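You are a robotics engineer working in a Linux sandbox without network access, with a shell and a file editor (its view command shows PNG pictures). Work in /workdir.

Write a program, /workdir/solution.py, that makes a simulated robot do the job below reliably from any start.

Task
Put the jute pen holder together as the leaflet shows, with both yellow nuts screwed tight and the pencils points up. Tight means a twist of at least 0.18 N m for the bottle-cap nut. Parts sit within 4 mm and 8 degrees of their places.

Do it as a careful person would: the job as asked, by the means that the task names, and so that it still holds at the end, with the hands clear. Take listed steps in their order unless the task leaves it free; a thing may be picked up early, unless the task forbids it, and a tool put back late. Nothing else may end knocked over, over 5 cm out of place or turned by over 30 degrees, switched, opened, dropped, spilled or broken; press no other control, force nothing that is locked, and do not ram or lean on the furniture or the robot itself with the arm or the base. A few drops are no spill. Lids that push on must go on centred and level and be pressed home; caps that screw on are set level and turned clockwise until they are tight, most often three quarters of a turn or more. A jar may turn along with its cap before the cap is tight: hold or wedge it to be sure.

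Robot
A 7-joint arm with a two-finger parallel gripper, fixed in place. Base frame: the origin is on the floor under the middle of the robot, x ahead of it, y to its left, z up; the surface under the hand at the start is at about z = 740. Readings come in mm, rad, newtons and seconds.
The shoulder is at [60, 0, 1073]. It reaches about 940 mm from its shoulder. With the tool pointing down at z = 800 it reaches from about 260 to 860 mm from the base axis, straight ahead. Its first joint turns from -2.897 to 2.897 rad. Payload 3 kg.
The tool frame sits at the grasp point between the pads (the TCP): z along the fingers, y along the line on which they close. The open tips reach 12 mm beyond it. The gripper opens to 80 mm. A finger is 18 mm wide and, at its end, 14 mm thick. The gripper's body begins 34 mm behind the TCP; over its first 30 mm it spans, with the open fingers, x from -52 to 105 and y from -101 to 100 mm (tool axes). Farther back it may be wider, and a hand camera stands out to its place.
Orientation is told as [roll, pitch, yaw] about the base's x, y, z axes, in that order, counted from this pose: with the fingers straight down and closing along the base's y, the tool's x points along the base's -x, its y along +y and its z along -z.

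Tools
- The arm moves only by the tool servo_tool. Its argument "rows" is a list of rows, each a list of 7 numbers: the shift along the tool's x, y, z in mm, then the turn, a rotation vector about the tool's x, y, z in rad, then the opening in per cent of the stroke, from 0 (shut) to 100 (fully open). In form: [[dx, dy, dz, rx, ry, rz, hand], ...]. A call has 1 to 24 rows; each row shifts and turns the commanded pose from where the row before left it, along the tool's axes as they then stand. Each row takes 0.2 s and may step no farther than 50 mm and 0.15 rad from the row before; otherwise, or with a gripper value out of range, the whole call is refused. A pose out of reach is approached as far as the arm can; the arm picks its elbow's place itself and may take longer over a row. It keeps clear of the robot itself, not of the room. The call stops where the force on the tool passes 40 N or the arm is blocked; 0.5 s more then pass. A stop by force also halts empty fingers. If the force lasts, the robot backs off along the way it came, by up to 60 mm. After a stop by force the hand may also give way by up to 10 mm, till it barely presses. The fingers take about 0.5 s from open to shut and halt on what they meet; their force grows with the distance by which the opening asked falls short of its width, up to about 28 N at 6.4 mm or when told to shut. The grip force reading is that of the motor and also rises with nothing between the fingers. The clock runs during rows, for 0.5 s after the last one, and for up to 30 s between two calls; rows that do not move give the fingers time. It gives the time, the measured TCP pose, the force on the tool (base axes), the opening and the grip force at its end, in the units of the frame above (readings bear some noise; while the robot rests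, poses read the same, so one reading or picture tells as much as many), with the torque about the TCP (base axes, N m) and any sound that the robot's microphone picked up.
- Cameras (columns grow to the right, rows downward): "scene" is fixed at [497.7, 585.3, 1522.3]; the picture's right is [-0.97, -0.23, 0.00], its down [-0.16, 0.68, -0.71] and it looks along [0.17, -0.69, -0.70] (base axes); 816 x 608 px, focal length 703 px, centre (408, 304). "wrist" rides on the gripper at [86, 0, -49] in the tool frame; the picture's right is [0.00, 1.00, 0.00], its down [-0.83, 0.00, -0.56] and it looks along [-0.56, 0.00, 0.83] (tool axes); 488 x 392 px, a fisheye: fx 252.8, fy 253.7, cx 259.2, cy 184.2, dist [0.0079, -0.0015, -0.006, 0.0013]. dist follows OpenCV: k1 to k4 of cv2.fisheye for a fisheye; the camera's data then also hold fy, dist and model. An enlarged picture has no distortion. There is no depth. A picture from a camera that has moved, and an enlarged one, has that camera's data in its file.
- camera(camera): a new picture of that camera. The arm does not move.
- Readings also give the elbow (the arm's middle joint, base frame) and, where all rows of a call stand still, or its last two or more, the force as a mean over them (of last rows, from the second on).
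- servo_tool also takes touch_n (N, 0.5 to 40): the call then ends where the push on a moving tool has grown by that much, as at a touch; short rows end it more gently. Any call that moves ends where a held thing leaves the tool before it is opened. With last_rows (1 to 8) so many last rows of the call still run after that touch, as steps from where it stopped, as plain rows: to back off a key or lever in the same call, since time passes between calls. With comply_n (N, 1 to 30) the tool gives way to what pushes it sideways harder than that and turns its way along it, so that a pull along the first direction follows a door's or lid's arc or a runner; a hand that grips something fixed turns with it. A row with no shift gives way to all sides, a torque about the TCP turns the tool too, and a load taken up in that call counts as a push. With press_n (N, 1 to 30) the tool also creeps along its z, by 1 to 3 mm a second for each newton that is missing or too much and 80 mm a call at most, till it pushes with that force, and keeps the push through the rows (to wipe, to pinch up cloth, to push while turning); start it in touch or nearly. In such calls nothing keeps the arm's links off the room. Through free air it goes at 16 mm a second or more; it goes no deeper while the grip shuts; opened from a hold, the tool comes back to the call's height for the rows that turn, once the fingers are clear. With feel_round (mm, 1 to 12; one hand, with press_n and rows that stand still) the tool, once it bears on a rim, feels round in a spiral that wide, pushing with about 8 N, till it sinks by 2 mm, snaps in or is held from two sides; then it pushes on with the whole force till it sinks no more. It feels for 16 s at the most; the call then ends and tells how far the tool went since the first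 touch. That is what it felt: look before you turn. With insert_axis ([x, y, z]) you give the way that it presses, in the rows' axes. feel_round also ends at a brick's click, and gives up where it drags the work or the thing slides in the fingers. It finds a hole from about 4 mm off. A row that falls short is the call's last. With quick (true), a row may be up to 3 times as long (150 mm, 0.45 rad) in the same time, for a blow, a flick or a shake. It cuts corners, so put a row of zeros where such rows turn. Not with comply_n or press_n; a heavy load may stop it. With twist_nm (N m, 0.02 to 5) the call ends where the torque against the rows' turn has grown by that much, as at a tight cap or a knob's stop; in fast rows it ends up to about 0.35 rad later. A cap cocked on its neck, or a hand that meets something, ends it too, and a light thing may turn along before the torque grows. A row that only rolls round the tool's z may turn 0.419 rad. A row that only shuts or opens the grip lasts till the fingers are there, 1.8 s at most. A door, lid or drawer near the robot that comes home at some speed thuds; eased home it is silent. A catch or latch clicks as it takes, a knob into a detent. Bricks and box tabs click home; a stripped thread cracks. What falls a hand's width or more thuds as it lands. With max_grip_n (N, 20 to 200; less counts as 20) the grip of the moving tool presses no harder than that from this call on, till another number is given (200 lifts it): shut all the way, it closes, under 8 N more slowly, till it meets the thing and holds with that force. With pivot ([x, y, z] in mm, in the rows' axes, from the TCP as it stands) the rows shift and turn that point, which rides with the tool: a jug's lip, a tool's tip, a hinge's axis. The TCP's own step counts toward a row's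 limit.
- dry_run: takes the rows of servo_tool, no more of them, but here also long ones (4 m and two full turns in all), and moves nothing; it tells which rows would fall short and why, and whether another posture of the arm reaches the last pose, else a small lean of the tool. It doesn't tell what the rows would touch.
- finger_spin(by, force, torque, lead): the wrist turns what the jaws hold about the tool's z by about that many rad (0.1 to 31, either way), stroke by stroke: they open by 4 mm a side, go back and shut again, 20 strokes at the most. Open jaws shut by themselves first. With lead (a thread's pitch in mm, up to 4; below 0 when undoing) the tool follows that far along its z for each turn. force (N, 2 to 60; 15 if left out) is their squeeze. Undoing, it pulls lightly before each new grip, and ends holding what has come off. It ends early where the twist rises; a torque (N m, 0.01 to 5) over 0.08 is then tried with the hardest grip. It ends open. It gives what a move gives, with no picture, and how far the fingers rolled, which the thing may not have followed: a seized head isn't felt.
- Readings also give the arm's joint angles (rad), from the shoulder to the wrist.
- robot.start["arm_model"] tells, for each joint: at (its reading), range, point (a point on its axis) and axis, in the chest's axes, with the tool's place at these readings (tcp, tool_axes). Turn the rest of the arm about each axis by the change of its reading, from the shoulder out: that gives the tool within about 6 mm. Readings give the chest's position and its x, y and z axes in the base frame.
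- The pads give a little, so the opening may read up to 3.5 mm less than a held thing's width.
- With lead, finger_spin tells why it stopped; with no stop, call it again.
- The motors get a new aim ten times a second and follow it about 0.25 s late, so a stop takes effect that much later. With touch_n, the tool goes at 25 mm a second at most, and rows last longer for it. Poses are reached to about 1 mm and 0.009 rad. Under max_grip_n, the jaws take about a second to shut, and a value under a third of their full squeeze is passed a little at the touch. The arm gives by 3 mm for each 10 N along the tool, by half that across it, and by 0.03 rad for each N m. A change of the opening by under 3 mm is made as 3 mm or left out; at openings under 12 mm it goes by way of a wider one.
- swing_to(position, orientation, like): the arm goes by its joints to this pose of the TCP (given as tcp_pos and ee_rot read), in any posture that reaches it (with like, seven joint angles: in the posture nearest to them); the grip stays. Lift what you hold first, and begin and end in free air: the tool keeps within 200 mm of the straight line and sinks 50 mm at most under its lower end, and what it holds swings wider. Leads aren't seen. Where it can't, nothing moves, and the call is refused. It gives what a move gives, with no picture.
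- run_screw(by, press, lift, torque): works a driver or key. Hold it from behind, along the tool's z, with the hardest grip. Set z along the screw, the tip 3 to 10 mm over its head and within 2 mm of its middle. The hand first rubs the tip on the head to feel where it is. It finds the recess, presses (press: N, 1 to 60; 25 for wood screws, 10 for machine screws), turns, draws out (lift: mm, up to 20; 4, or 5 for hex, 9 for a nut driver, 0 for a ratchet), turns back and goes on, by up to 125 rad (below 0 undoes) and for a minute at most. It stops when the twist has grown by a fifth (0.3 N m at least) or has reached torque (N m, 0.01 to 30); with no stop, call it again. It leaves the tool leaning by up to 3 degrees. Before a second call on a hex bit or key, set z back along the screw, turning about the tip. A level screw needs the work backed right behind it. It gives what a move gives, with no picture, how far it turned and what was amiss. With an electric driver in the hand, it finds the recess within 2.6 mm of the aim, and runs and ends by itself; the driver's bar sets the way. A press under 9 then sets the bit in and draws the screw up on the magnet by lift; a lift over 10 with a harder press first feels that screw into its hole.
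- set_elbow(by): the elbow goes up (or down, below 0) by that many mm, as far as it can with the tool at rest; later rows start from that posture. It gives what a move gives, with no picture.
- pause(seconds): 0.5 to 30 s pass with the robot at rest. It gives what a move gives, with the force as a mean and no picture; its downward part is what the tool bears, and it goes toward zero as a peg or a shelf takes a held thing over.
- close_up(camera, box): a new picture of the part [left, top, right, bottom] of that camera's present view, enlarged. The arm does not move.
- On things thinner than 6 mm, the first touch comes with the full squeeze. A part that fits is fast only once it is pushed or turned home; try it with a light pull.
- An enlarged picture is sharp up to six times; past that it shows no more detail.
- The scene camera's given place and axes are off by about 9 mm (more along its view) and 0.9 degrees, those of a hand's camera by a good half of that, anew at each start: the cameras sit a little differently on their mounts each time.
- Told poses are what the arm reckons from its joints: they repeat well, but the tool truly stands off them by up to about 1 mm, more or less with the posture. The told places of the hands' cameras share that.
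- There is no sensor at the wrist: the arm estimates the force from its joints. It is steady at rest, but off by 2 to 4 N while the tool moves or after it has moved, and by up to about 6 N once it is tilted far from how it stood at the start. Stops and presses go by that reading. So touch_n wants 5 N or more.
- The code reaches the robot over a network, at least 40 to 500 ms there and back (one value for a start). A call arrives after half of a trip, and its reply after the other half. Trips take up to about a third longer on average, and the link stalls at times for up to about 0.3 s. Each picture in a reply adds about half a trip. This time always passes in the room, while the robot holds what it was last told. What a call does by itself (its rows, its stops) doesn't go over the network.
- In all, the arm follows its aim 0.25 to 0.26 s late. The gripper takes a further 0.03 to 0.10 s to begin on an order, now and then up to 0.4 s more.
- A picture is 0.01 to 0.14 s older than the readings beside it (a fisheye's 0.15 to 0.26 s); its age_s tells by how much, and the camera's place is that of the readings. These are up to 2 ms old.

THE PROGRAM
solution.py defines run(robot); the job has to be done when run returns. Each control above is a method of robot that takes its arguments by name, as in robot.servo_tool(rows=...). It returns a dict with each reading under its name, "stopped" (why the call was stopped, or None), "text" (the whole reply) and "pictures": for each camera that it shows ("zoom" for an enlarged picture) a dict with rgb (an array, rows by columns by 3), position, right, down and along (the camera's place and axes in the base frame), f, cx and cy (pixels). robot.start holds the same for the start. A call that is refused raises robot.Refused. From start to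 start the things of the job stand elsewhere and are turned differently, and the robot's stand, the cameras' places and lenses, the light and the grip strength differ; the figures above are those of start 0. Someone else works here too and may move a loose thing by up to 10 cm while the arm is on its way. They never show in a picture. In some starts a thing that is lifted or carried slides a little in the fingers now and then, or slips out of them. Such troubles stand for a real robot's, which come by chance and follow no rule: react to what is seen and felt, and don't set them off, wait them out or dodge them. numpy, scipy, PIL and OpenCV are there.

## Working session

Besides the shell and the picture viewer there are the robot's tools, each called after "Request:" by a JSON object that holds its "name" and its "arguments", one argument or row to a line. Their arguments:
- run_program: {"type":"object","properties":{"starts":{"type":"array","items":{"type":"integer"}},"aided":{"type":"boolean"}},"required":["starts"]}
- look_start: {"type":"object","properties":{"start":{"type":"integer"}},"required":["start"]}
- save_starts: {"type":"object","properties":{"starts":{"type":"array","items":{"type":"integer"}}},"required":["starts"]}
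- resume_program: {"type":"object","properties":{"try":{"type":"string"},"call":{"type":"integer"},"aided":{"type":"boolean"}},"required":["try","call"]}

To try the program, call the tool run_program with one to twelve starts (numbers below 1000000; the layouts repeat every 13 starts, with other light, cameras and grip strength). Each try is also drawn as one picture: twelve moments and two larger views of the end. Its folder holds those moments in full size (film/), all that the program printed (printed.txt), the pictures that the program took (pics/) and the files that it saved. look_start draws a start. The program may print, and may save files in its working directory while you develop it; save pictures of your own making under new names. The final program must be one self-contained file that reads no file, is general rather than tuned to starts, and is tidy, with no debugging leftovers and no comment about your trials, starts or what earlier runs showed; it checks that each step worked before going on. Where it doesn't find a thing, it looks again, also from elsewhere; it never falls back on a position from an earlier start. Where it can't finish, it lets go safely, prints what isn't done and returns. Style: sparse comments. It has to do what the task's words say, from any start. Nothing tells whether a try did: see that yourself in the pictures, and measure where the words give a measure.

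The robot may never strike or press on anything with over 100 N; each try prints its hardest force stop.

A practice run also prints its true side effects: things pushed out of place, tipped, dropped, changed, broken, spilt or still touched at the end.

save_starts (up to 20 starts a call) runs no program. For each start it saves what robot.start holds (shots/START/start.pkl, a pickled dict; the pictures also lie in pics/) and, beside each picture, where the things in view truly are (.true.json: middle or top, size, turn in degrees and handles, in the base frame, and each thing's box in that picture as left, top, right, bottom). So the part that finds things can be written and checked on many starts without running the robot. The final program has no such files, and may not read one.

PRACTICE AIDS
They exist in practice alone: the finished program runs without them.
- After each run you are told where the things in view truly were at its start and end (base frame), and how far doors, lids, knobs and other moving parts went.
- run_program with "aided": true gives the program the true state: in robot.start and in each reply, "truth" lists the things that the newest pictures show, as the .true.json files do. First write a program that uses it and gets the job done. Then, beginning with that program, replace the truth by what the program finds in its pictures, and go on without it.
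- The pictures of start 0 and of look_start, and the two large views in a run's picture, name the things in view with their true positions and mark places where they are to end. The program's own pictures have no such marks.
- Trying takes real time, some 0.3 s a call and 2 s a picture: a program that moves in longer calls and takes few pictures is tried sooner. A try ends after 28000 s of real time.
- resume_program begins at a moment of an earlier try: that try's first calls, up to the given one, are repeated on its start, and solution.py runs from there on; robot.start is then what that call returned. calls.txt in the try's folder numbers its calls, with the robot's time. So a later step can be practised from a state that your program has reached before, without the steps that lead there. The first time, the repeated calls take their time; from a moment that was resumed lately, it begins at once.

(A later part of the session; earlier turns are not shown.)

```bash
cd /workdir && cat src/j_scout.py
```

```text
# ---------------------------------------------------------------- finding things

LYING = rot(EY * 90 * DEG)
KIT = {"yoke": 1, "base": 1, "tall can": 1, "short can": 1, "orange divider": 1, "blue divider": 1,
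       "blue pencil": 1, "red pencil": 1, "yellow pencil": 1, "red bangle": 2, "green bangle": 2, "nut": 2, "reel": 2}
RACK_MATES = ("blue divider", "red pencil", "yellow pencil")
# places to look down on, in the frame of the yoke on its cradle
OVERVIEWS = ((20, -300), (-220, -300), (-220, -40), (30, -60), (290, 0), (270, -280))


def rests(kind):
    """How a part may lie over the table's origin, with the turns to try: as laid out, then as fallen."""
    half, full, one = np.arange(0, 180, 6) * DEG, np.arange(0, 360, 8) * DEG, [0.0]
    if kind.endswith("pencil"):
        return [(Pose((-PENCIL / 2, 0, z), LYING), np.arange(0, 180, 4) * DEG) for z in (18, 3.5)]
    if kind.endswith("divider"):
        return [(Pose(EZ * 4), half[::2]), (Pose((0, DIVIDER / 2, 2), rot(EX * 90 * DEG)), full)]
    if kind.endswith("can"):
        return [(Pose(), one), (Pose((-(TALL if kind == "tall can" else SHORT) / 2, 0, 25), LYING), full)]
    return {"yoke": [(Pose(EZ * 16), half), (Pose(), half)], "base": [(Pose(), full)],
            "reel": [(Pose(), one), (Pose((-REEL / 2, 0, 13.5), LYING), half[::2])],
            "nut": [(Pose(), one), (Pose((-NUT / 2, 0, 15), LYING), half[::2]), (Pose(EZ * NUT, DOWN), one)]
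            }.get(kind, [(Pose(), one)])


def middle(thing):
    points = np.vstack([solid.cloud for solid in thing.solids if solid.paint])
    return thing.pose((points.min(0) + points.max(0)) / 2)


def look_alike_turns(kind):
    """Turns of a part that hardly change its silhouette."""
    if kind.endswith("divider"):
        return [EY * angle for angle in ROUND[::9]]
    return [EX * angle for angle in TWOFOLD[:1 + kind.endswith(("pencil", "can", "nut"))]]


def turned_over(thing):
    centre = Pose(middle(thing), thing.pose.R)
    return thing.at(centre * Pose(R=rot(EY * np.pi)) * centre.inv() * thing.pose)


def right_way_up(thing):
    return turned_over(thing) if thing.pose.R[2, 2] < 0 and len(look_alike_turns(thing.kind)) == 1 else thing


def telltale(thing, views):
    """Speaks for a pose where a pencil's cone is lighter than its surroundings, or a nut's top alone is yellow."""
    scores = []
    for view in views:
        sight = unit(middle(thing) - view.camera.p)
        if thing.kind.endswith("pencil"):
            cone = thing.pose([(0, 0, z) for z in (118.5, 120.5, 122.5, 124.5)])
            side = unit(np.cross(thing.pose.R[:, 2], sight))
            left, centre, right = (view.sample(view.project(cone + side * k)[None]).mean() + 10 for k in (-7, 0, 7))
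            scores.append(np.clip(np.log(2 * centre / (left + right)), -0.15, 0.15))
        elif thing.kind == "nut" and abs(sight @ thing.pose.R[:, 2]) > 0.2:
            top = sight @ thing.pose.R[:, 2] < 0
            face = thing.pose([(8 * np.cos(angle), 8 * np.sin(angle), NUT * top) for angle in ROUND])
            yellow = likeness(view.sample(view.project(face)[None]), "yellow").mean()
            scores.append(0.3 * (yellow if top else 1 - yellow) - 0.3)
    return np.mean(scores or 0)


def match(thing, views, frame, sigma, others, trials=None, reaches=(2.5, 1.2, 0.8), step=1.5):
    """The thing shifted and turned about a frame to fit the views, and how much of its outline fits."""
    relative = frame.inv() * thing.pose
    sights = [Sight(view, thing, lambda x, view=view: (view.camera, frame.nudged(x) * relative),
                    [view.hand, *others], step) for view in views]
    x, share = fit(sights, sigma, trials, reaches)
    return thing.at(frame.nudged(x) * relative), share


class Scout:
    """Finds the parts and keeps the world up to date."""

    def __init__(self, arm, eyes, mover, world):
        self.arm, self.eyes, self.mover, self.world = arm, eyes, mover, world
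        self.frame = None
        self.sure = 0.58    # the share of an outline that has to fit
        self.searches = 0   # how often the missing part has been looked for

    def settle(self, thing, views, reach, *without, height=0.7, extra=()):
        """Fits a resting thing within reach (mm) of where it is thought to be."""
        centre = middle(thing)
        turns = thing.pose.lean > 0.3 or thing.kind in ("base", "yoke") or thing.kind.endswith("divider")
        turn = reach / np.linalg.norm(thing.points() - centre, axis=1).max() * 0.7 if turns else 1e-4
        trials = grid(6, i0=(reach, reach / 8), i1=(reach, reach / 8), i5=(turn * turns, turn / 5))
        fine = views[0].dist is None
        return match(thing, views, Pose(centre), (reach, reach, height, 1e-3, 1e-3, turn),
                     [*self.world.around(centre, thing, *without), *extra], trials,
                     (2.5, 1.2, 0.8) if fine else (4, 3), 1.5 if fine and thing.kind != "base" else 3)

    def overview(self, spot):
        """A wide picture from well above the leaflet."""
        kin = self.arm.kin
        for tilt in (-20, -8, 4, 16):
            pose = self.eyes.looking_at(spot, tool_axes(kin.azimuth(spot), tilt * DEG), 400)
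            pose = pose.up(max(0, self.world.table + 295 - pose.p[2]))
            if kin.slack(pose) > 15 and kin.posture(pose) is not None:
                self.mover.travel(pose, opening=80)
                return [self.eyes.wide()]
        return []

    def first_sight(self):
        """Roughly where the yoke is, from the first pictures or else from a look round."""
        kin, table = self.arm.kin, self.world.table
        pictures = self.arm.robot.start["pictures"]
        scene = View(pictures["scene"])
        scene.clear = np.ones(scene.rgb.shape[:2], bool)
        views = [scene, self.eyes.wrist(pictures["wrist"])]
        heading = kin.azimuth(self.arm.pose.p)
        for turn in (0, 35, -35, 70, -70, 0):
            found = [Chart([view], table, kin.shoulder, 950).find(part("yoke", Pose(EZ * 16)), np.arange(18) * 10 * DEG, 1)[0]
                     for view in views]
            score, pose = max(found, key=lambda pair: pair[0], default=(0, None))
            if score > 0.25:
                return pose
            views = self.overview(flat(*kin.shoulder[:2], table, heading + turn * DEG)(EX * 480))
        raise Setback("the kit is not to be seen")

    def set_frame(self, yoke):
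        frame = flat(*yoke.p[:2], self.world.table, yoke.yaw)
        self.frame = frame.turned(np.pi, frame.p) if frame.inv()(self.arm.kin.shoulder)[1] > 0 else frame
        self.world.middle = self.frame((0, -230, 0))

    def calibrate_on_fingers(self, views):
        eyes = self.eyes
        eyes.correction, _ = fit([self.finger_sight(view) for view in views], [5, 5, 5, 0.003, 0.003, 0.003],
                                 grid(6, i0=(9, 0.75), i1=(9, 0.75), i2=(9, 1.5)), (1.5, 0.8))

    @staticmethod
    def finger_sight(view):
        return Sight(view, Thing("fingers", fingers(view.width, True), view.tool),
                     lambda x: (view.told.nudged(x[:6]), view.tool), step=1.0)

    def finger_views(self, opening):
        self.arm.grip(opening)
        return [self.eyes.zoom(self.arm.pose((0, side * (opening / 2 + 7), 2)), 17) for side in SIDES]

    def calibrate_on_base(self, finger_views):
        """The camera's mounting and the table's height, from the base as seen from all sides."""
        world, base, views = self.world, self.world.base, []
        for turn, tilt in ((0, -20), (0, 18), (70, 0), (-70, 0), (160, 0)):
            self.mover.vantage(base.pose([(u, 0, 25) for u in (-100, 0, 100)]), 245, turn, tilt, base)
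            views += [self.eyes.zoom(base.pose((u, 0, 25)), 80) for u in (-65, 65)]
        sights = [Sight(view, base, lambda x, view=view: (view.told.nudged(x[:6]), base.pose.nudged(x[6:])),
                        [view.hand, *world.around(base.pose.p, base)], 3) for view in views]
        sigma = [5, 5, 5, 0.012, 0.012, 0.012, 10, 10, 10, 1e-3, 1e-3, 0.05]
        x, _ = fit(sights, sigma, None, (8, 5, 2.5), np.r_[self.eyes.correction, np.zeros(6)])
        x, share = fit(sights + [self.finger_sight(view) for view in finger_views], sigma, None, (1.5, 1, 0.8), x)
        if share < 0.5:
            raise Setback("the base does not look the same from all sides")
        self.eyes.correction = x[:6]
        world.table += x[8]

    def chart(self, views, centre, reach, *without):
        chart = Chart(views, self.world.table, centre, reach)
        for thing in self.world.things(*without):
            if thing.solids[0].paint:
                chart.explain(thing)
        return chart

    def merit(self, score, thing, share, near):
        """How likely a fit is to be the part. Look-alikes lie among the clutter at the bench's outskirts."""
        world, centre = self.world, middle(thing)
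        if any(other.kind == thing.kind != "base" and np.linalg.norm(middle(other) - centre) < 11 for other in world.things()):
            return 0
        away = min(np.linalg.norm(centre - near), 300) + 4 * max(np.linalg.norm(centre - world.middle) - 400, 0)
        cluttered = (np.linalg.norm(world.clutter - centre[:2], axis=1) < 15).any()
        return 0.7 * score + 1.4 * share - away / 1500 - 0.4 * cluttered

    def candidates(self, chart, kind, ways, near, count):
        """Where things of a kind may rest on the table, with their merits, the likeliest first."""
        found = []
        for rest, yaws in ways:
            for score, pose in chart.find(part(kind, rest), yaws, count):
                if score > 0.15:
                    thing, share = self.settle(part(kind, pose), chart.views, 12, height=0.01)
                    found.append((self.merit(score, thing, share, near), thing))
        return sorted(found, key=lambda pair: -pair[0])

    def leaning(self, kind, views, centre, reach):
        """Scores, fits and shares of a part that may lie on other things or lean against them."""
        others, fine = self.world.things(), views[0].dist is None
        found = tumble(part(kind, Pose()), views, others, np.r_[centre[:2], self.world.table], reach, 3)
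        for score, pose in found:
            thing = part(kind, pose)
            centre = middle(thing)
            attitudes = [pose.R @ rot(turn) for turn in look_alike_turns(kind)] if fine else [pose.R]
            if fine and pose is found[0][1] and kind in ("nut", "reel", "short can"):
                attitudes += [np.eye(3), *(rot(EZ * yaw) @ LYING for yaw in ROUND[::4])]
            for attitude in attitudes:
                guess = thing.at(Pose(centre, attitude @ pose.R.T) * pose.moved(-centre))
                seen, share = match(guess, views, Pose(centre), (5, 5, 5, 0.15, 0.15, 0.15), self.world.around(centre),
                                    None, (6, 4, 2.5, 1.2, 0.8) if fine else (5, 4, 3), 2)
                yield score, right_way_up(seen), share

    def take_stock(self, views, kinds):
        """Fills the world with the likeliest things of these kinds."""
        world = self.world
        world.base, world.loose, world.fixed, world.clutter = None, [], [], np.zeros((0, 2))
        chart = self.chart(views, self.frame((0, -120, 0)), 560)
        for kind in kinds:
            for _ in range(KIT[kind]):
                near = middle(world.loose[-1]) if kind in RACK_MATES and world.loose else world.middle
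                found = self.candidates(chart, kind, rests(kind)[:1], near, 7 if kind == "reel" else 3)
                if found and found[0][0] > 0.3:
                    thing = found[0][1]
                    chart.explain(thing)
                    if kind == "base":
                        world.base = thing
                    else:
                        world.loose.append(thing)
                    if kind == "yoke":
                        self.set_frame(thing.pose)
                        world.fixed = [part("cradle", self.frame), self.find_leaflet(views)]
                        chart.explain(world.fixed[-1])
        if not world.base or not world.fixed:
            raise Setback("the base or the yoke is not to be seen")
        self.map_table(chart)

    def find_leaflet(self, views):
        guess = self.frame * Pose((0, 100, 0))
        return match(part("leaflet", guess), views, guess, (80, 80, 0.01, 1e-3, 1e-3, 0.3), [],
                     grid(6, i0=(72, 6), i1=(45, 3), i5=(0.24, 0.015)), (8, 4, 3), 5)[0]

    def map_table(self, chart):
        """The wall at the table's far side, the bare wood, and whatever else lies there."""
        world, frame = self.world, self.frame
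        wood, seen = chart.layer("wood", 0)
        places = np.stack([chart.x, chart.y, np.full(wood.shape, world.table)], -1)
        u, v, _ = np.moveaxis(frame.inv()(places), -1, 0)
        side = -np.sign(frame.inv()(self.arm.kin.shoulder)[0])

        def edge(outward, band):
            for reach in range(300, 560, 4):
                strip = band & (np.abs(outward - reach - 12) < 12) & (seen > 0.5)
                if strip.sum() > 50 and wood[strip].mean() < 0.15:
                    return reach
            return 560

        far, front = edge(side * u, np.abs(v + 170) < 170), edge(-v, np.abs(u) < 250)
        wall = box((side * (far + 20), side * (far + 60)), (-1000, 500), (0, 700))
        sill = box((side * (far - 50), side * (far + 20)), (-1000, -front), (270, 350))
        world.walls = [Thing("wall", [wall, sill], frame)]
        top = (side * u < far - 10) & (-v < front - 10) & (v < 220) & (seen > 0.5)
        odd = ndimage.binary_opening(top & ((wood < 0.25) | (chart.layer("beech", 24)[0] > 0.4)), iterations=2)
        world.clutter = places[odd][::3, :2]
        world.unclutter(*world.things())
        world.bare = places[ndimage.binary_erosion(top, iterations=26) & (wood > 0.5)][::17, :2]

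    def examine_racks(self):
        """A closer look at the pencils and the dividers, which also tells where their racks are."""
        world = self.world
        for name, rack, turn in (("pencil", "pencil rack", 0), ("divider", "divider rack", -35)):
            things = [thing for thing in world.loose if thing.kind.endswith(name)]
            if things:
                points = np.vstack([thing.points()[::40] for thing in things])
                self.mover.vantage(points, 230, turn, 0, *things)
                view = self.eyes.zoom(points, 25)
                for thing in things:
                    thing.pose = self.recognise(thing, [view], 12)[0].pose
                centre = np.median([thing.pose(EZ * 64.5 * (name == "pencil")) for thing in things], 0)
                world.fixed.append(part(rack, flat(*centre[:2], world.table, self.frame.yaw)))
                world.unclutter(world.fixed[-1])

    def recognise(self, thing, views, reach):
        """Fits a loose thing in close-ups; a long one may lie either way round."""
        guesses = [thing, turned_over(thing)] if thing.kind == "nut" and telltale(thing, views) < -0.15 else [thing]
        if thing.pose.lean > 0.3 and thing.kind.endswith(("pencil", "can", "divider")):
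            guesses = [way.at(way.pose.moved(thing.pose.R[:, 2] * shift))
                       for way in (thing, turned_over(thing)) for shift in (0, -14, 14)]
        seen, share = max((self.settle(guess, views, reach, thing) for guess in guesses),
                          key=lambda pair: pair[1] + telltale(pair[0], views))
        for angle in ROUND[::6] if share < 0.75 else ():
            guess = seen.at(thing.pose.moved(rot(EZ * angle) @ EX * 2 * reach))
            other, better = self.settle(guess, views, reach, thing)
            if better > share + 0.1:
                seen, share = other, better
        return seen, share

    def face(self, thing, turn):
        """Goes to look at the place where a thing may be."""
        self.world.loose.append(thing)
        try:
            self.mover.vantage(thing.points()[::20], 180, turn, 0, thing)
        finally:
            self.world.loose.pop()

    def confirm(self, guesses):
        """Looks at a place from two sides; takes the part into the world if it is there."""
        world, seen, views = self.world, guesses[0], []
        for turn in (-50, 50):
            try:
                self.face(seen, turn + 60 * (self.searches - 1))
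            except Setback:
                continue
            views.append(self.eyes.zoom(seen.points()[::20], 30))
        if not views:
            return False
        level = [guess for guess in guesses if np.sin(2 * guess.pose.lean) < 0.02]
        fits = [(*self.recognise(guess, views, 14), 0) for guess in level]
        if not any(share > 0.8 for _, share, _ in fits):
            fits += [(thing, share, 0.06) for _, thing, share in self.leaning(seen.kind, views, middle(seen), 70)]
        seen, share, freedom = max(fits, key=lambda fit: fit[1] - fit[2] + telltale(fit[0], views))
        if share - freedom > self.sure:
            world.loose.append(seen)
            world.unclutter(seen)
        return share - freedom > self.sure

    def search(self, kind, near):
        """Looks for a missing part from more and more places."""
        near = np.r_[near[:2], self.world.table]
        spots = sorted((self.frame((u, v, 0)) for u, v in OVERVIEWS), key=lambda spot: np.linalg.norm(spot - near))
        aside = rot(EZ * self.arm.kin.azimuth(near)) @ EY * 70
        self.searches += 1
        views, tried = self.overview(near - aside), []
        for spot in (near + aside, *spots):
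            views += self.overview(spot)
            if not views:
                continue
            ranked = self.candidates(self.chart(views[-3:], spot, 330), kind, rests(kind), near, 5)
            ranked += [(self.merit(*fit, near) - 0.3, fit[1]) for fit in self.leaning(kind, views[-3:], spot, 200)]
            found = [thing for merit, thing in sorted(ranked, key=lambda pair: -pair[0]) if merit > 0.6 / self.searches]
            for _ in range(3):
                found = [thing for thing in found if all(np.linalg.norm(middle(thing) - p) > 20 for p in tried)]
                if found:
                    tried.append(middle(found[0]))
                    if self.confirm([thing for thing in found if np.linalg.norm(middle(thing) - tried[-1]) < 45]):
                        self.searches = 0
                        return
        raise Setback(f"the {kind} is not to be found")

    def find_base(self):
        world = self.world
        views = self.overview(world.base.pose.p)
        chart = self.chart(views, world.base.pose.p, 280, world.base, *world.fitted)
        found = views and self.candidates(chart, "base", rests("base"), world.base.pose.p, 2)
        if not found:
            raise Setback("the base is not to be found")
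        world.move_base(found[0][1].pose)
        points = world.base.points()[::100]
        self.mover.vantage(points, 245, 0, 0, world.base, *world.fitted)
        self.locate_base(self.eyes.zoom(points, 20), 14)

    def locate_base(self, view, reach, *extra):
        """Refines the base's place; tells whether it was seen."""
        seen, share = self.settle(self.world.base, [view], reach, extra=extra)
        if share > 0.35:
            self.world.move_base(flat(*seen.pose.p[:2], self.world.table, seen.pose.yaw))
        return share > 0.35

    def survey(self):
        world, eyes = self.world, self.eyes
        self.set_frame(self.first_sight())
        views = [view for u, v in OVERVIEWS for view in self.overview(self.frame((u, v, 0)))]
        gains = white_balance(views)
        eyes.gains = eyes.gains * gains
        for view in views:
            view.rgb *= gains
        finger_views = self.finger_views(80) + self.finger_views(30)
        self.calibrate_on_fingers(finger_views)
        self.take_stock([eyes.correct(view) for view in views], list(KIT)[:4])
        self.calibrate_on_base(finger_views)
        self.take_stock([eyes.correct(view) for view in views], KIT)
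        self.examine_racks()
```

```bash
cd /workdir && cat src/k_job.py
```

```text
# ---------------------------------------------------------------- the leaflet's steps

class Step:
    """A part, its seat on the base, and the heights at which it must pass something on its way down."""

    def __init__(self, kind, seat, gates=(), play=1.3, host=None, drop=0, screw=False, cost=0):
        self.kind, self.seat, self.gates = kind, seat, gates
        self.play, self.host, self.drop, self.screw, self.cost = play, host, drop, screw, cost
        self.turned = self.detours = 0

    def __str__(self):
        return ("tighten the " if self.screw else "fit the ") + self.kind


def leaflet():
    tall, short = SLAB + TALL, SLAB + SHORT
    yoke, cross = SLAB + REEL, short + EARS - DIVIDER
    cans = {"tall can": (-CAN_X, tall), "short can": (CAN_X, short)}
    steps = [Step(kind, flat(cans[kind][0], ROW, SLAB), [(COLLAR_TOP, "base")]) for kind in ("short can", "tall can")]
    steps += [Step("reel", flat(s * STUD_X, ROW, SLAB), [(STUD_TOP, "base")], 1.0) for s in SIDES]
    steps += [Step("yoke", flat(0, ROW, yoke), [(tall, "tall can"), (short, "short can"), (STUD_TOP, "base")], 1.1)]
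    for s in SIDES[::-1]:
        steps += [Step("nut", flat(s * STUD_X, ROW, yoke + YOKE + THREAD), [(STUD_TOP, "base")], 1.1),
                  Step("nut", flat(s * STUD_X, ROW, yoke + YOKE), screw=True)]
    for paint, host, layer in (("red", "tall can", 0), ("green", "short can", 0),
                               ("green", "tall can", 1), ("red", "short can", 1)):
        (u, top), height = cans[host], yoke + YOKE + layer * BANGLE
        steps.append(Step(paint + " bangle", flat(u, ROW, height), [(top, host)], 1.3, host, top - height - 14))
    steps.append(Step("orange divider", flat(CAN_X, ROW, cross), [(short, "short can")], 1.3, "short can", 10))
    steps.append(Step("blue divider", flat(CAN_X, ROW, cross, np.pi / 2),
                      [(cross + DIVIDER, "orange divider"), (cross + DIVIDER / 2, "orange divider")],
                      0.8, "short can", 10))
    return steps + [Step(paint + " pencil", flat(i * HOLE_X, HOLE_Y, SLAB + 2), [(BLOCK_TOP, "base")], 1.0)
                    for i, paint in ((-1, "red"), (0, "yellow"), (1, "blue"))]


THREAD, PITCH = 3.0, 1.0
TIGHT, JAMMED = 0.27, 1.3
SQUEEZE = 14
# sideways tries at a gate, in units of the play: towards the camera and across
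NUDGES = ((0, 0), (1, 0), (-1, 0), (2, 0), (-2, 0), (0, 1), (0, -1), (3, 0), (-3, 0))


class Job:
    def __init__(self, robot):
        self.arm = Arm(robot)
        self.eyes = Eyes(self.arm)
        self.world = World(740.0)
        self.mover = Mover(self.arm, self.eyes, self.world)
        self.scout = Scout(self.arm, self.eyes, self.mover, self.world)
        self.left = leaflet()
        self.surveyed = False
        self.grasp = None   # how the held part was taken
        self.chances = 0    # tries left with this grip
        self.astray = None  # a part whose place is in doubt

    def targets(self, thing, steps):
        return [Target(self.arm.kin, self.world, thing, step) for step in steps]

    def stopovers(self, thing, *attitudes):
        """Where a part can be left to get a better grip on it: upright if possible, else lying, else as given."""
        world, kind = self.world, thing.kind
        spot, sky, to_base = world.free_spot(thing, self.arm.kin.shoulder), world.skyline(thing), world.base.pose.inv()
        found = [Step(kind, to_base * self.scout.frame.up(16))] if kind == "yoke" else []
        steady = [rest.R for rest, _ in rests(kind)[:1 if kind.endswith(("yoke", "pencil")) else 2]]
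        for rank, attitude in enumerate(steady + list(attitudes)):
            alike = len(grasps(kind)[1]) > 2 and attitude[2, 2] > 0.999
            for yaw in ROUND[::36 if alike else 5]:
                turn = rot(EZ * yaw) @ attitude
                points = part(kind, Pose(R=turn)).points()
                place = spot - (*points[:, :2].mean(0), points[:, 2].min() - 0.5)
                if kind != "yoke" or sky.headroom(points + place) > 0:
                    found.append(Step(kind, to_base * Pose(place, turn), drop=12, cost=12 * rank + 8 * (kind == "yoke")))
        return found

    # ------------------------------------------------------------ taking

    def plan(self, thing, *steps, rough=False):
        return plan_move(self.arm.kin, self.world, thing, self.targets(thing, steps), rough)

    def plan_aside(self, thing):
        return self.plan(thing, *self.stopovers(thing))

    def blockers(self, thing):
        """The loose parts that keep the hand from a part, the likeliest first."""
        world = self.world
        loose, world.loose = world.loose, [thing]
        plan = self.plan(thing) or self.plan(thing, rough=True)
        world.loose = loose
        room = {other: clearance(HAND + fingers(plan[1].opening), plan[1].pose, other.points())
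                for other in loose if plan and other is not thing}
        return sorted((other for other in room if room[other] < 5), key=room.get)

    def choose(self, things, step):
        """A part with a grasp and a stance to take it in, and whether it can go straight to its seat."""
        things = sorted(things, key=lambda thing: np.linalg.norm(thing.pose.p - self.arm.kin.shoulder))
        awkward = []
        for thing in things:
            plan = self.plan(thing, step)
            if plan and (sum(p.cost for p in plan) < 11 or step.detours or step.kind.endswith(("yoke", "pencil"))):
                return thing, *plan, True
            awkward += [(thing, *plan, True)] if plan else []
        for thing in things:
            plan = self.plan_aside(thing) or (not awkward and self.plan(thing, rough=True))
            if plan:
                return thing, *plan, False
        if awkward:
            return awkward[0]
        for other in self.blockers(things[0]):
            plan = self.plan_aside(other)
            if plan:
                return other, *plan, False
        self.doubt(things[0])
        raise Setback(f"the {step.kind} cannot be gripped where it is")

    def doubt(self, thing):
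        self.world.loose.remove(thing)
        self.astray = thing

    def hover(self, thing, stance, sure):
        """Goes over a part and looks at it. Gives the pose to grip it in, or None if it is not there."""
        tips = stance.pose([(x, y * stance.opening / 2, 12) for x in (-9, 9) for y in SIDES])[:, 2].min()
        rise = way_out(stance.pose) * (thing.points()[:, 2].max() + 32 - tips)
        self.mover.travel(stance.pose.moved(rise), stance.joints, stance.opening)
        seen, share = self.scout.recognise(thing, [self.eyes.zoom(thing.points()[::20], 22)], 10)
        if share < sure:
            return None
        before, thing.pose = thing.pose, seen.pose
        return thing.pose * before.inv() * stance.pose

    def descend(self, pose):
        arm, out = self.arm, way_out(pose)
        self.mover.go(pose.moved(out * ((arm.pose.p - pose.p) @ out - 18)), step=9, rest=1)
        arm.feel(pose, 4, 8, 2)
        if np.linalg.norm(arm.pose.p - pose.p) > 3.5:
            self.world.mishaps.append(pose)
            raise Setback("the hand met something on its way down")

    def close_on(self, width, **limit):
        arm, opening = self.arm, self.arm.opening
        arm.grip(width - SQUEEZE, **limit)
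        if not arm.holds() or arm.width > width + 4:
            arm.grip(opening)
            raise Setback("the grip missed")

    def withdraw(self, height):
        start = self.arm.pose
        self.mover.go(start.moved(way_out(start) * 20), step=7, rest=0, free=False)
        self.mover.go(start.moved(way_out(start) * height), step=15)

    def sideways(self, thing, tool):
        """The shift that brings a gripped part out from under whatever overhangs it."""
        own = thing.points()
        hard = self.world.obstacles(thing.pose.p, thing)[0]
        top = own[:, 2].max()
        above, beside = cKDTree(hard[hard[:, 2] > top + 1, :2]), hard[hard[:, 2] < top + 2]
        if top > self.world.table + 16 or above.query(own[:, :2])[0].min() > 3:
            return np.zeros(3)
        ways = [rot(EZ * angle) @ EX for angle in ROUND]
        for distance in range(3, 100, 3):
            ways = [way for way in ways if thing.distance(beside - way * distance).min() > 1.5
                    and clearance(HAND + fingers(self.arm.width), tool.moved(way * distance), hard) > 1.5]
            for way in ways:
                if above.query((own + way * distance)[:, :2])[0].min() > 5:
                    return way * distance
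        return np.zeros(3)

    def take(self, thing, grasp, pose):
        arm, height = self.arm, (self.arm.pose.p - pose.p) @ way_out(pose)
        self.descend(pose)
        off = pose.inv()(arm.pose.p) * (1, 0, 1)
        self.close_on(grasp.width)
        shift = self.sideways(thing, pose)
        self.world.loose.remove(thing)
        self.grasp, self.mover.held = grasp, thing.at(Pose(-off) * grasp.pose.inv())
        if shift.any():
            self.mover.go(arm.pose.up(1), pose.moved(shift + EZ), step=5)
        self.withdraw(height)

    def fetch(self, step):
        things = [thing for thing in self.world.loose if thing.kind == step.kind]
        if not things:
            return self.scout.search(step.kind, self.scout.frame((0, -150, 0)))
        thing, grasp, stance, direct = self.choose(things, step)
        pose = self.hover(thing, stance, self.scout.sure)
        if pose is None:
            self.doubt(thing)
        elif np.linalg.norm(pose.p - stance.pose.p) < 4 and angle_between(pose, stance.pose) < 0.06:
            self.chances = 3 if direct else 0
            self.take(thing, grasp, pose)

    # ------------------------------------------------------------ fitting

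    def in_hand(self):
        return self.mover.held.at(self.arm.pose * self.mover.held.pose)

    def look_in_hand(self, view, others):
        """Measures how the part sits between the fingers; it may have slid."""
        held, across, up = self.mover.held, view.tool.R[:, 1], way_out(view.tool)
        thing = held.at(view.tool * held.pose)
        pads = Pose(view.tool(EZ * PAD), np.column_stack([np.cross(across, up), across, up]))
        if held.kind.endswith("can"):
            thing.solids = [solid.squashed(min(1, (view.width + 0.3) / 50)) for solid in held.solids]
        if held.kind == "yoke":
            seen, share = match(thing, [view], pads, (2, 0.4, 2, 0.015, 0.05, 0.015), others,
                                grid(6, i0=(9, 1), i2=(9, 1), i4=(0.18, 0.02)), step=1.0)
        else:
            # One camera tells little of depth, so a part is taken to have sunk straight down unless more shows.
            seen, share = match(thing, [view], pads, (0.05, 0.4, 3, 0.01, 0.002, 0.01), others,
                                grid(6, i2=(12, 0.5)), (1.5, 1.0, 0.8), 1.0)
        for turn in (0, 0.35, -0.35, 0.7, -0.7):
            if share < (0.45 if turn else 0.85):
                guess = thing.at(pads * Pose(R=rot(EY * turn)) * pads.inv() * thing.pose)
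                other, better = match(guess, [view], pads, (5, 0.6, 5, 0.03, 0.1, 0.03), others,
                                      grid(6, i0=(14, 1.4), i2=(14, 1.4), i4=(0.18, 0.02)), step=1.0)
                if better > share + 0.12:
                    seen, share = other, better
        if share > 0.2:
            held.pose = view.tool.inv() * seen.pose
        elif self.chances >= 0:
            raise Setback(f"the {held.kind} does not sit in the hand as it should")

    def look_at_load(self, focus, margin):
        """A close-up of the held part and of these points."""
        points = self.in_hand().points()
        points = points[points[:, 2] < max(self.arm.pose.p[2] + 12, points[:, 2].min() + 10)][::20]
        view = self.eyes.zoom(np.vstack([points, focus]), margin)
        self.look_in_hand(view, self.world.around(np.reshape(focus, (-1, 3)).mean(0)))
        return view

    def sight(self, step, gate):
        """Looks at the part and at what it has to pass; gives the latter's offset from its place."""
        world, (height, name) = self.world, gate
        mate, focus = world.mounted(name), world.base.pose((*step.seat.p[:2], height))
        view = self.look_at_load(focus, 22)
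        turn = 0.03 if name.endswith("divider") else 0.002
        seen, share = match(mate, [view], Pose(focus), (1.0, 1.0, 0.6, turn / 2, turn / 2, turn),
                            [self.in_hand(), *world.around(focus, mate)],
                            grid(6, i0=(3.5, 0.5), i1=(3.5, 0.5)), (1.5, 1.0, 0.8), 1.0)
        return ((seen.pose * mate.pose.inv())(focus) - focus) * (1, 1, 0) * (share > 0.25)

    def tool_at(self, step, stance, height, offset=(0, 0, 0)):
        """The tool's pose that holds the part over its seat with its foot at that height above the table."""
        seat = (self.world.base.pose * step.seat).up(height - step.seat.p[2]).moved(offset)
        return seat * Pose(R=rot(EZ * stance.spin)) * self.mover.held.pose.inv()

    def foot(self):
        return self.in_hand().pose.p[2] - self.world.table

    def check_hold(self, step, stance):
        """The stance was chosen for a certain hold; it may leave no room once the part has slid."""
        moved = self.mover.held.pose * self.grasp.pose
        shift, turn = np.linalg.norm(moved.p), np.linalg.norm(rotvec(moved.R))
        now = Stance(self.tool_at(step, stance, step.seat.p[2] + stance.lift + 2), stance.spin, 0)
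        if turn > 0.16 or ((shift > 3 or turn > 0.04) and not self.targets(self.in_hand(), [step])[0].admits(now, self.grasp.width)):
            raise Setback(f"the {self.mover.held.kind} has slid in the fingers")

    def pass_gate(self, step, stance, gate, depth):
        """Brings the part through a gate; gives the offset at which it went."""
        mover, height = self.mover, gate[0]
        toward = unit((self.arm.pose(EYE) - self.in_hand().pose.p) * (1, 1, 0))
        for along, across in NUDGES:
            offset = self.sight(step, gate) + step.play * (along * toward + across * np.cross(EZ, toward))
            self.check_hold(step, stance)
            for gap in (6, 3):
                if self.foot() > height + gap + 1 or gap == 3:
                    mover.go(self.tool_at(step, stance, height + gap, offset), step=6)
            before = mover.held.pose
            mover.feel(self.tool_at(step, stance, depth, offset), 1.5, 6)
            if self.foot() < height - 3.2:
                self.look_at_load(self.in_hand().pose.p, 15)
                if self.foot() < height - 3.2 and angle_between(before, mover.held.pose) < 0.035:
                    return offset
            mover.go(self.arm.pose.up(max(2, height + 9 - self.foot())), step=5)
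        raise Setback(f"the {step.kind} does not pass the {gate[1]}")

    def lower(self, step, stance):
        """Brings the part from above into its seat, or as near to it as the hand can follow."""
        mover, offset, end = self.mover, np.zeros(3), step.seat.p[2] + stance.lift
        for gate in step.gates:
            if self.foot() > gate[0] + 20:
                mover.go(self.tool_at(step, stance, gate[0] + (15 if gate is step.gates[0] else 8), offset), step=6)
            offset = self.pass_gate(step, stance, gate, max(gate[0] - 7, end + 1))
        if not step.gates:
            mover.go(self.tool_at(step, stance, end + 25), step=6)
        for _ in range(4):
            if self.foot() > end + 9:
                mover.feel(self.arm.pose.up(end + 4 - self.foot()), 4, 8, 0)
            mover.feel(self.arm.pose.up(end - (stance.lift == 0) - self.foot()), 1.5, 6)
            if self.foot() < end + (3.5 if step.gates else 6):
                return
        if self.chances > 1 and step.gates:
            raise Setback(f"the {step.kind} sticks on its way down")

    def place(self, step, stance):
        """Takes the held part to a seat and lets it go there."""
        arm, mover, world = self.arm, self.mover, self.world
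        entry = step.gates[0][0] if step.gates else step.seat.p[2] + stance.lift
        mover.travel(self.tool_at(step, stance, entry + 42), stance.joints)
        view = self.look_at_load(world.base.points()[::200] if step.gates else self.in_hand().pose.p, 10)
        if step.gates and not self.scout.locate_base(view, 8, self.in_hand()):
            self.scout.find_base()
            raise Setback("the base was not where it had been")
        self.check_hold(step, stance)
        self.lower(step, stance)
        top, mover.held = self.in_hand().points()[:, 2].max(), None
        thing = part(step.kind, world.base.pose * step.seat * Pose(R=rot(EZ * stance.spin)))
        arm.grip(max(stance.opening, 13))
        return thing, max(top + 35 - arm.pose.p[2], 45)

    def deliver(self, step):
        """Takes the held part to its seat or, when this grip is spent, to a stopover."""
        self.chances -= 1
        if self.chances < 0:
            self.look_at_load(self.in_hand().pose.p, 15)
        thing, self.grasp.pose = self.in_hand(), self.mover.held.pose.inv()
        stance = self.chances >= 0 and plan_put(self.targets(thing, [step]), self.grasp)
        stance = stance or plan_put(self.targets(thing, self.stopovers(thing, thing.pose.R)), self.grasp)
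        if not stance:
            self.chances = 1
            raise Setback(f"there is no way to put the {thing.kind} down")
        thing, height = self.place(stance.step, stance)
        step.detours += 1
        if stance.step is step or np.sin(2 * thing.pose.lean) > 0.02:
            self.astray = thing
        else:
            self.world.loose.append(thing)
        self.withdraw(height)

    def inspect(self, thing):
        """Looks at a seat; gives the part as seen in or above it, or None."""
        centre = middle(thing)
        view = self.eyes.zoom(np.vstack([thing.points()[::20], centre + EZ * 20]), 15)
        others = self.world.around(centre, thing)
        seen, share = match(thing, [view], Pose(centre), (1.2, 1.2, 6, 0.04, 0.04, 0.04), others,
                            grid(6, i0=(2, 1), i1=(2, 1), i2=(8, 0.7)), step=1.0)
        return seen if share > (0.45 if thing.solids[0].paint in CLOSE_TO_WOOD else 0.27) else None

    def trace(self, step):
        """Finds out what has become of a part that is out of the hand; tells whether it is in its seat."""
        thing, near = part(step.kind, self.world.base.pose * step.seat), middle(self.astray)
        if self.astray.kind == step.kind and np.linalg.norm((near - middle(thing))[:2]) < 50:
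            for turn in (None, 0, 70):
                if turn is not None:
                    self.scout.face(thing, turn)
                seen = self.inspect(thing)
                if seen and np.linalg.norm(middle(seen) - middle(thing)) < 4 and angle_between(seen.pose, thing.pose) < 0.12:
                    self.world.fitted.append(thing)
                    self.astray = None
                    return True
            if seen:
                self.world.loose.append(seen)
                self.astray = None
                return False
        self.scout.search(self.astray.kind, near)
        self.astray = None
        return False

    # ------------------------------------------------------------ screwing

    def stroke(self, home, stance, axis, testing):
        """Grips the nut, turns it and lets go. A testing stroke begins slowly and tells whether the nut is tight."""
        arm = self.arm

        def arc(end, step, press=0):
            start = angle_between(home, arm.aim)
            angles = np.linspace(start, end, int(abs(end - start) / step) + 2)[1:]
            return [home.turned(-angle, axis).up(-press) for angle in angles]

        if angle_between(home, arm.pose) > 0.05:
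            self.mover.go(*arc(0, 0.145), turn=0.149, rest=1)
        if np.linalg.norm((arm.pose.p - home.p)[:2]) > 0.9:
            self.mover.go(home, rest=1)
        self.close_on(30, max_grip_n=30)
        tight = testing and not arm.move(*arc(0.3, 0.03), rest=0, free=False, twist_nm=TIGHT)
        # The hand springs back after a stop, so it always goes on clockwise, with the pads slipping if need be.
        self.mover.go(*arc(0.55 if tight else stance.stroke, 0.06 if tight else 0.145, press=1),
                      turn=0.149, rest=0, free=False, twist_nm=JAMMED)
        arm.grip(stance.opening, max_grip_n=200)
        return tight

    def tighten(self, step):
        """Turns the last nut down its stud till it has stood up to the test twist twice running."""
        nut, seat = self.world.fitted[-1], self.world.base.pose * step.seat
        stance = plan_strokes(self.arm.kin, self.world, nut, seat)
        if not stance:
            raise Setback("there is no room to turn the nut")
        stance.pose = nut.pose * seat.inv() * stance.pose
        home = self.hover(nut, stance, 0.35)
        if home is None:
            self.scout.find_base()
            raise Setback("the nut is not to be seen on its stud")
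        self.descend(home)
        full, passed = THREAD / PITCH * 2 * np.pi, 0
        while passed < 2:
            if step.turned > 2 * full:
                step.turned = 1.5 * full
                raise Setback("the nut does not come tight")
            passed = passed + 1 if self.stroke(home, stance, nut.pose.p, step.turned > 0.85 * full) else 0
            sunk = PITCH * np.clip(full - step.turned, 0, stance.stroke) / (2 * np.pi)
            step.turned, home, nut.pose = step.turned + stance.stroke, home.up(-sunk), nut.pose.up(-sunk)
        self.withdraw(50)
        nut.pose = seat
        seen = self.inspect(nut)
        if not seen or seen.pose.p[2] > seat.p[2] + 2.2:
            raise Setback("the nut is not down on the yoke")
        return True

    # ------------------------------------------------------------ the whole job

    def do(self, step):
        """One attempt at a step; tells whether it is done."""
        if not self.surveyed:
            self.scout.survey()
            self.surveyed = True
        if step.screw:
            return self.tighten(step)
        if not self.mover.held and not self.astray:
            self.fetch(step)
        if self.mover.held:
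            self.deliver(step)
        return bool(self.astray) and self.trace(step)

    def recover(self):
        """Gets the hand clear after a setback, and notes a part that it has lost."""
        arm, mover = self.arm, self.mover
        if mover.held and not arm.gripping:
            self.astray, mover.held = self.in_hand(), None
            arm.grip(self.grasp.width + 8)
        elif arm.gripping and not mover.held:
            arm.grip(arm.width + 8)
        points = arm.pose(mover.outline())
        rise = np.clip(25 - self.world.skyline().headroom(points), 0, 130)
        if rise > 1:
            arm.move(arm.pose.moved(way_out(arm.pose) * rise), step=5, touch_n=12)

    def assemble(self):
        while self.left:
            for attempt in range(20):
                self.scout.sure = 0.58 - 0.008 * attempt
                try:
                    if self.do(self.left[0]):
                        break
                except (Setback, ValueError, self.arm.robot.Refused) as setback:
                    print(f"Trying to {self.left[0]}: {setback}.")
                    self.recover()
            else:
                return
            self.left.pop(0)
            self.world.mishaps.clear()

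    def stand_back(self):
        """Puts down whatever is still in the hand, and lifts the hand clear."""
        arm = self.arm
        try:
            if self.mover.held:
                self.chances = 0
                self.deliver(self.left[0])
        except (Setback, ValueError, arm.robot.Refused):
            arm.move(arm.pose.up(self.world.table - arm.pose.p[2]), step=5, touch_n=6)
            arm.grip(self.grasp.width + 14)
        arm.move(arm.pose.up(60), step=5, touch_n=12)


def run(robot):
    job = Job(robot)
    job.assemble()
    job.stand_back()
    print("Not done: " + ", ".join(map(str, job.left)) + "." if job.left else "The pen holder is assembled.")
```

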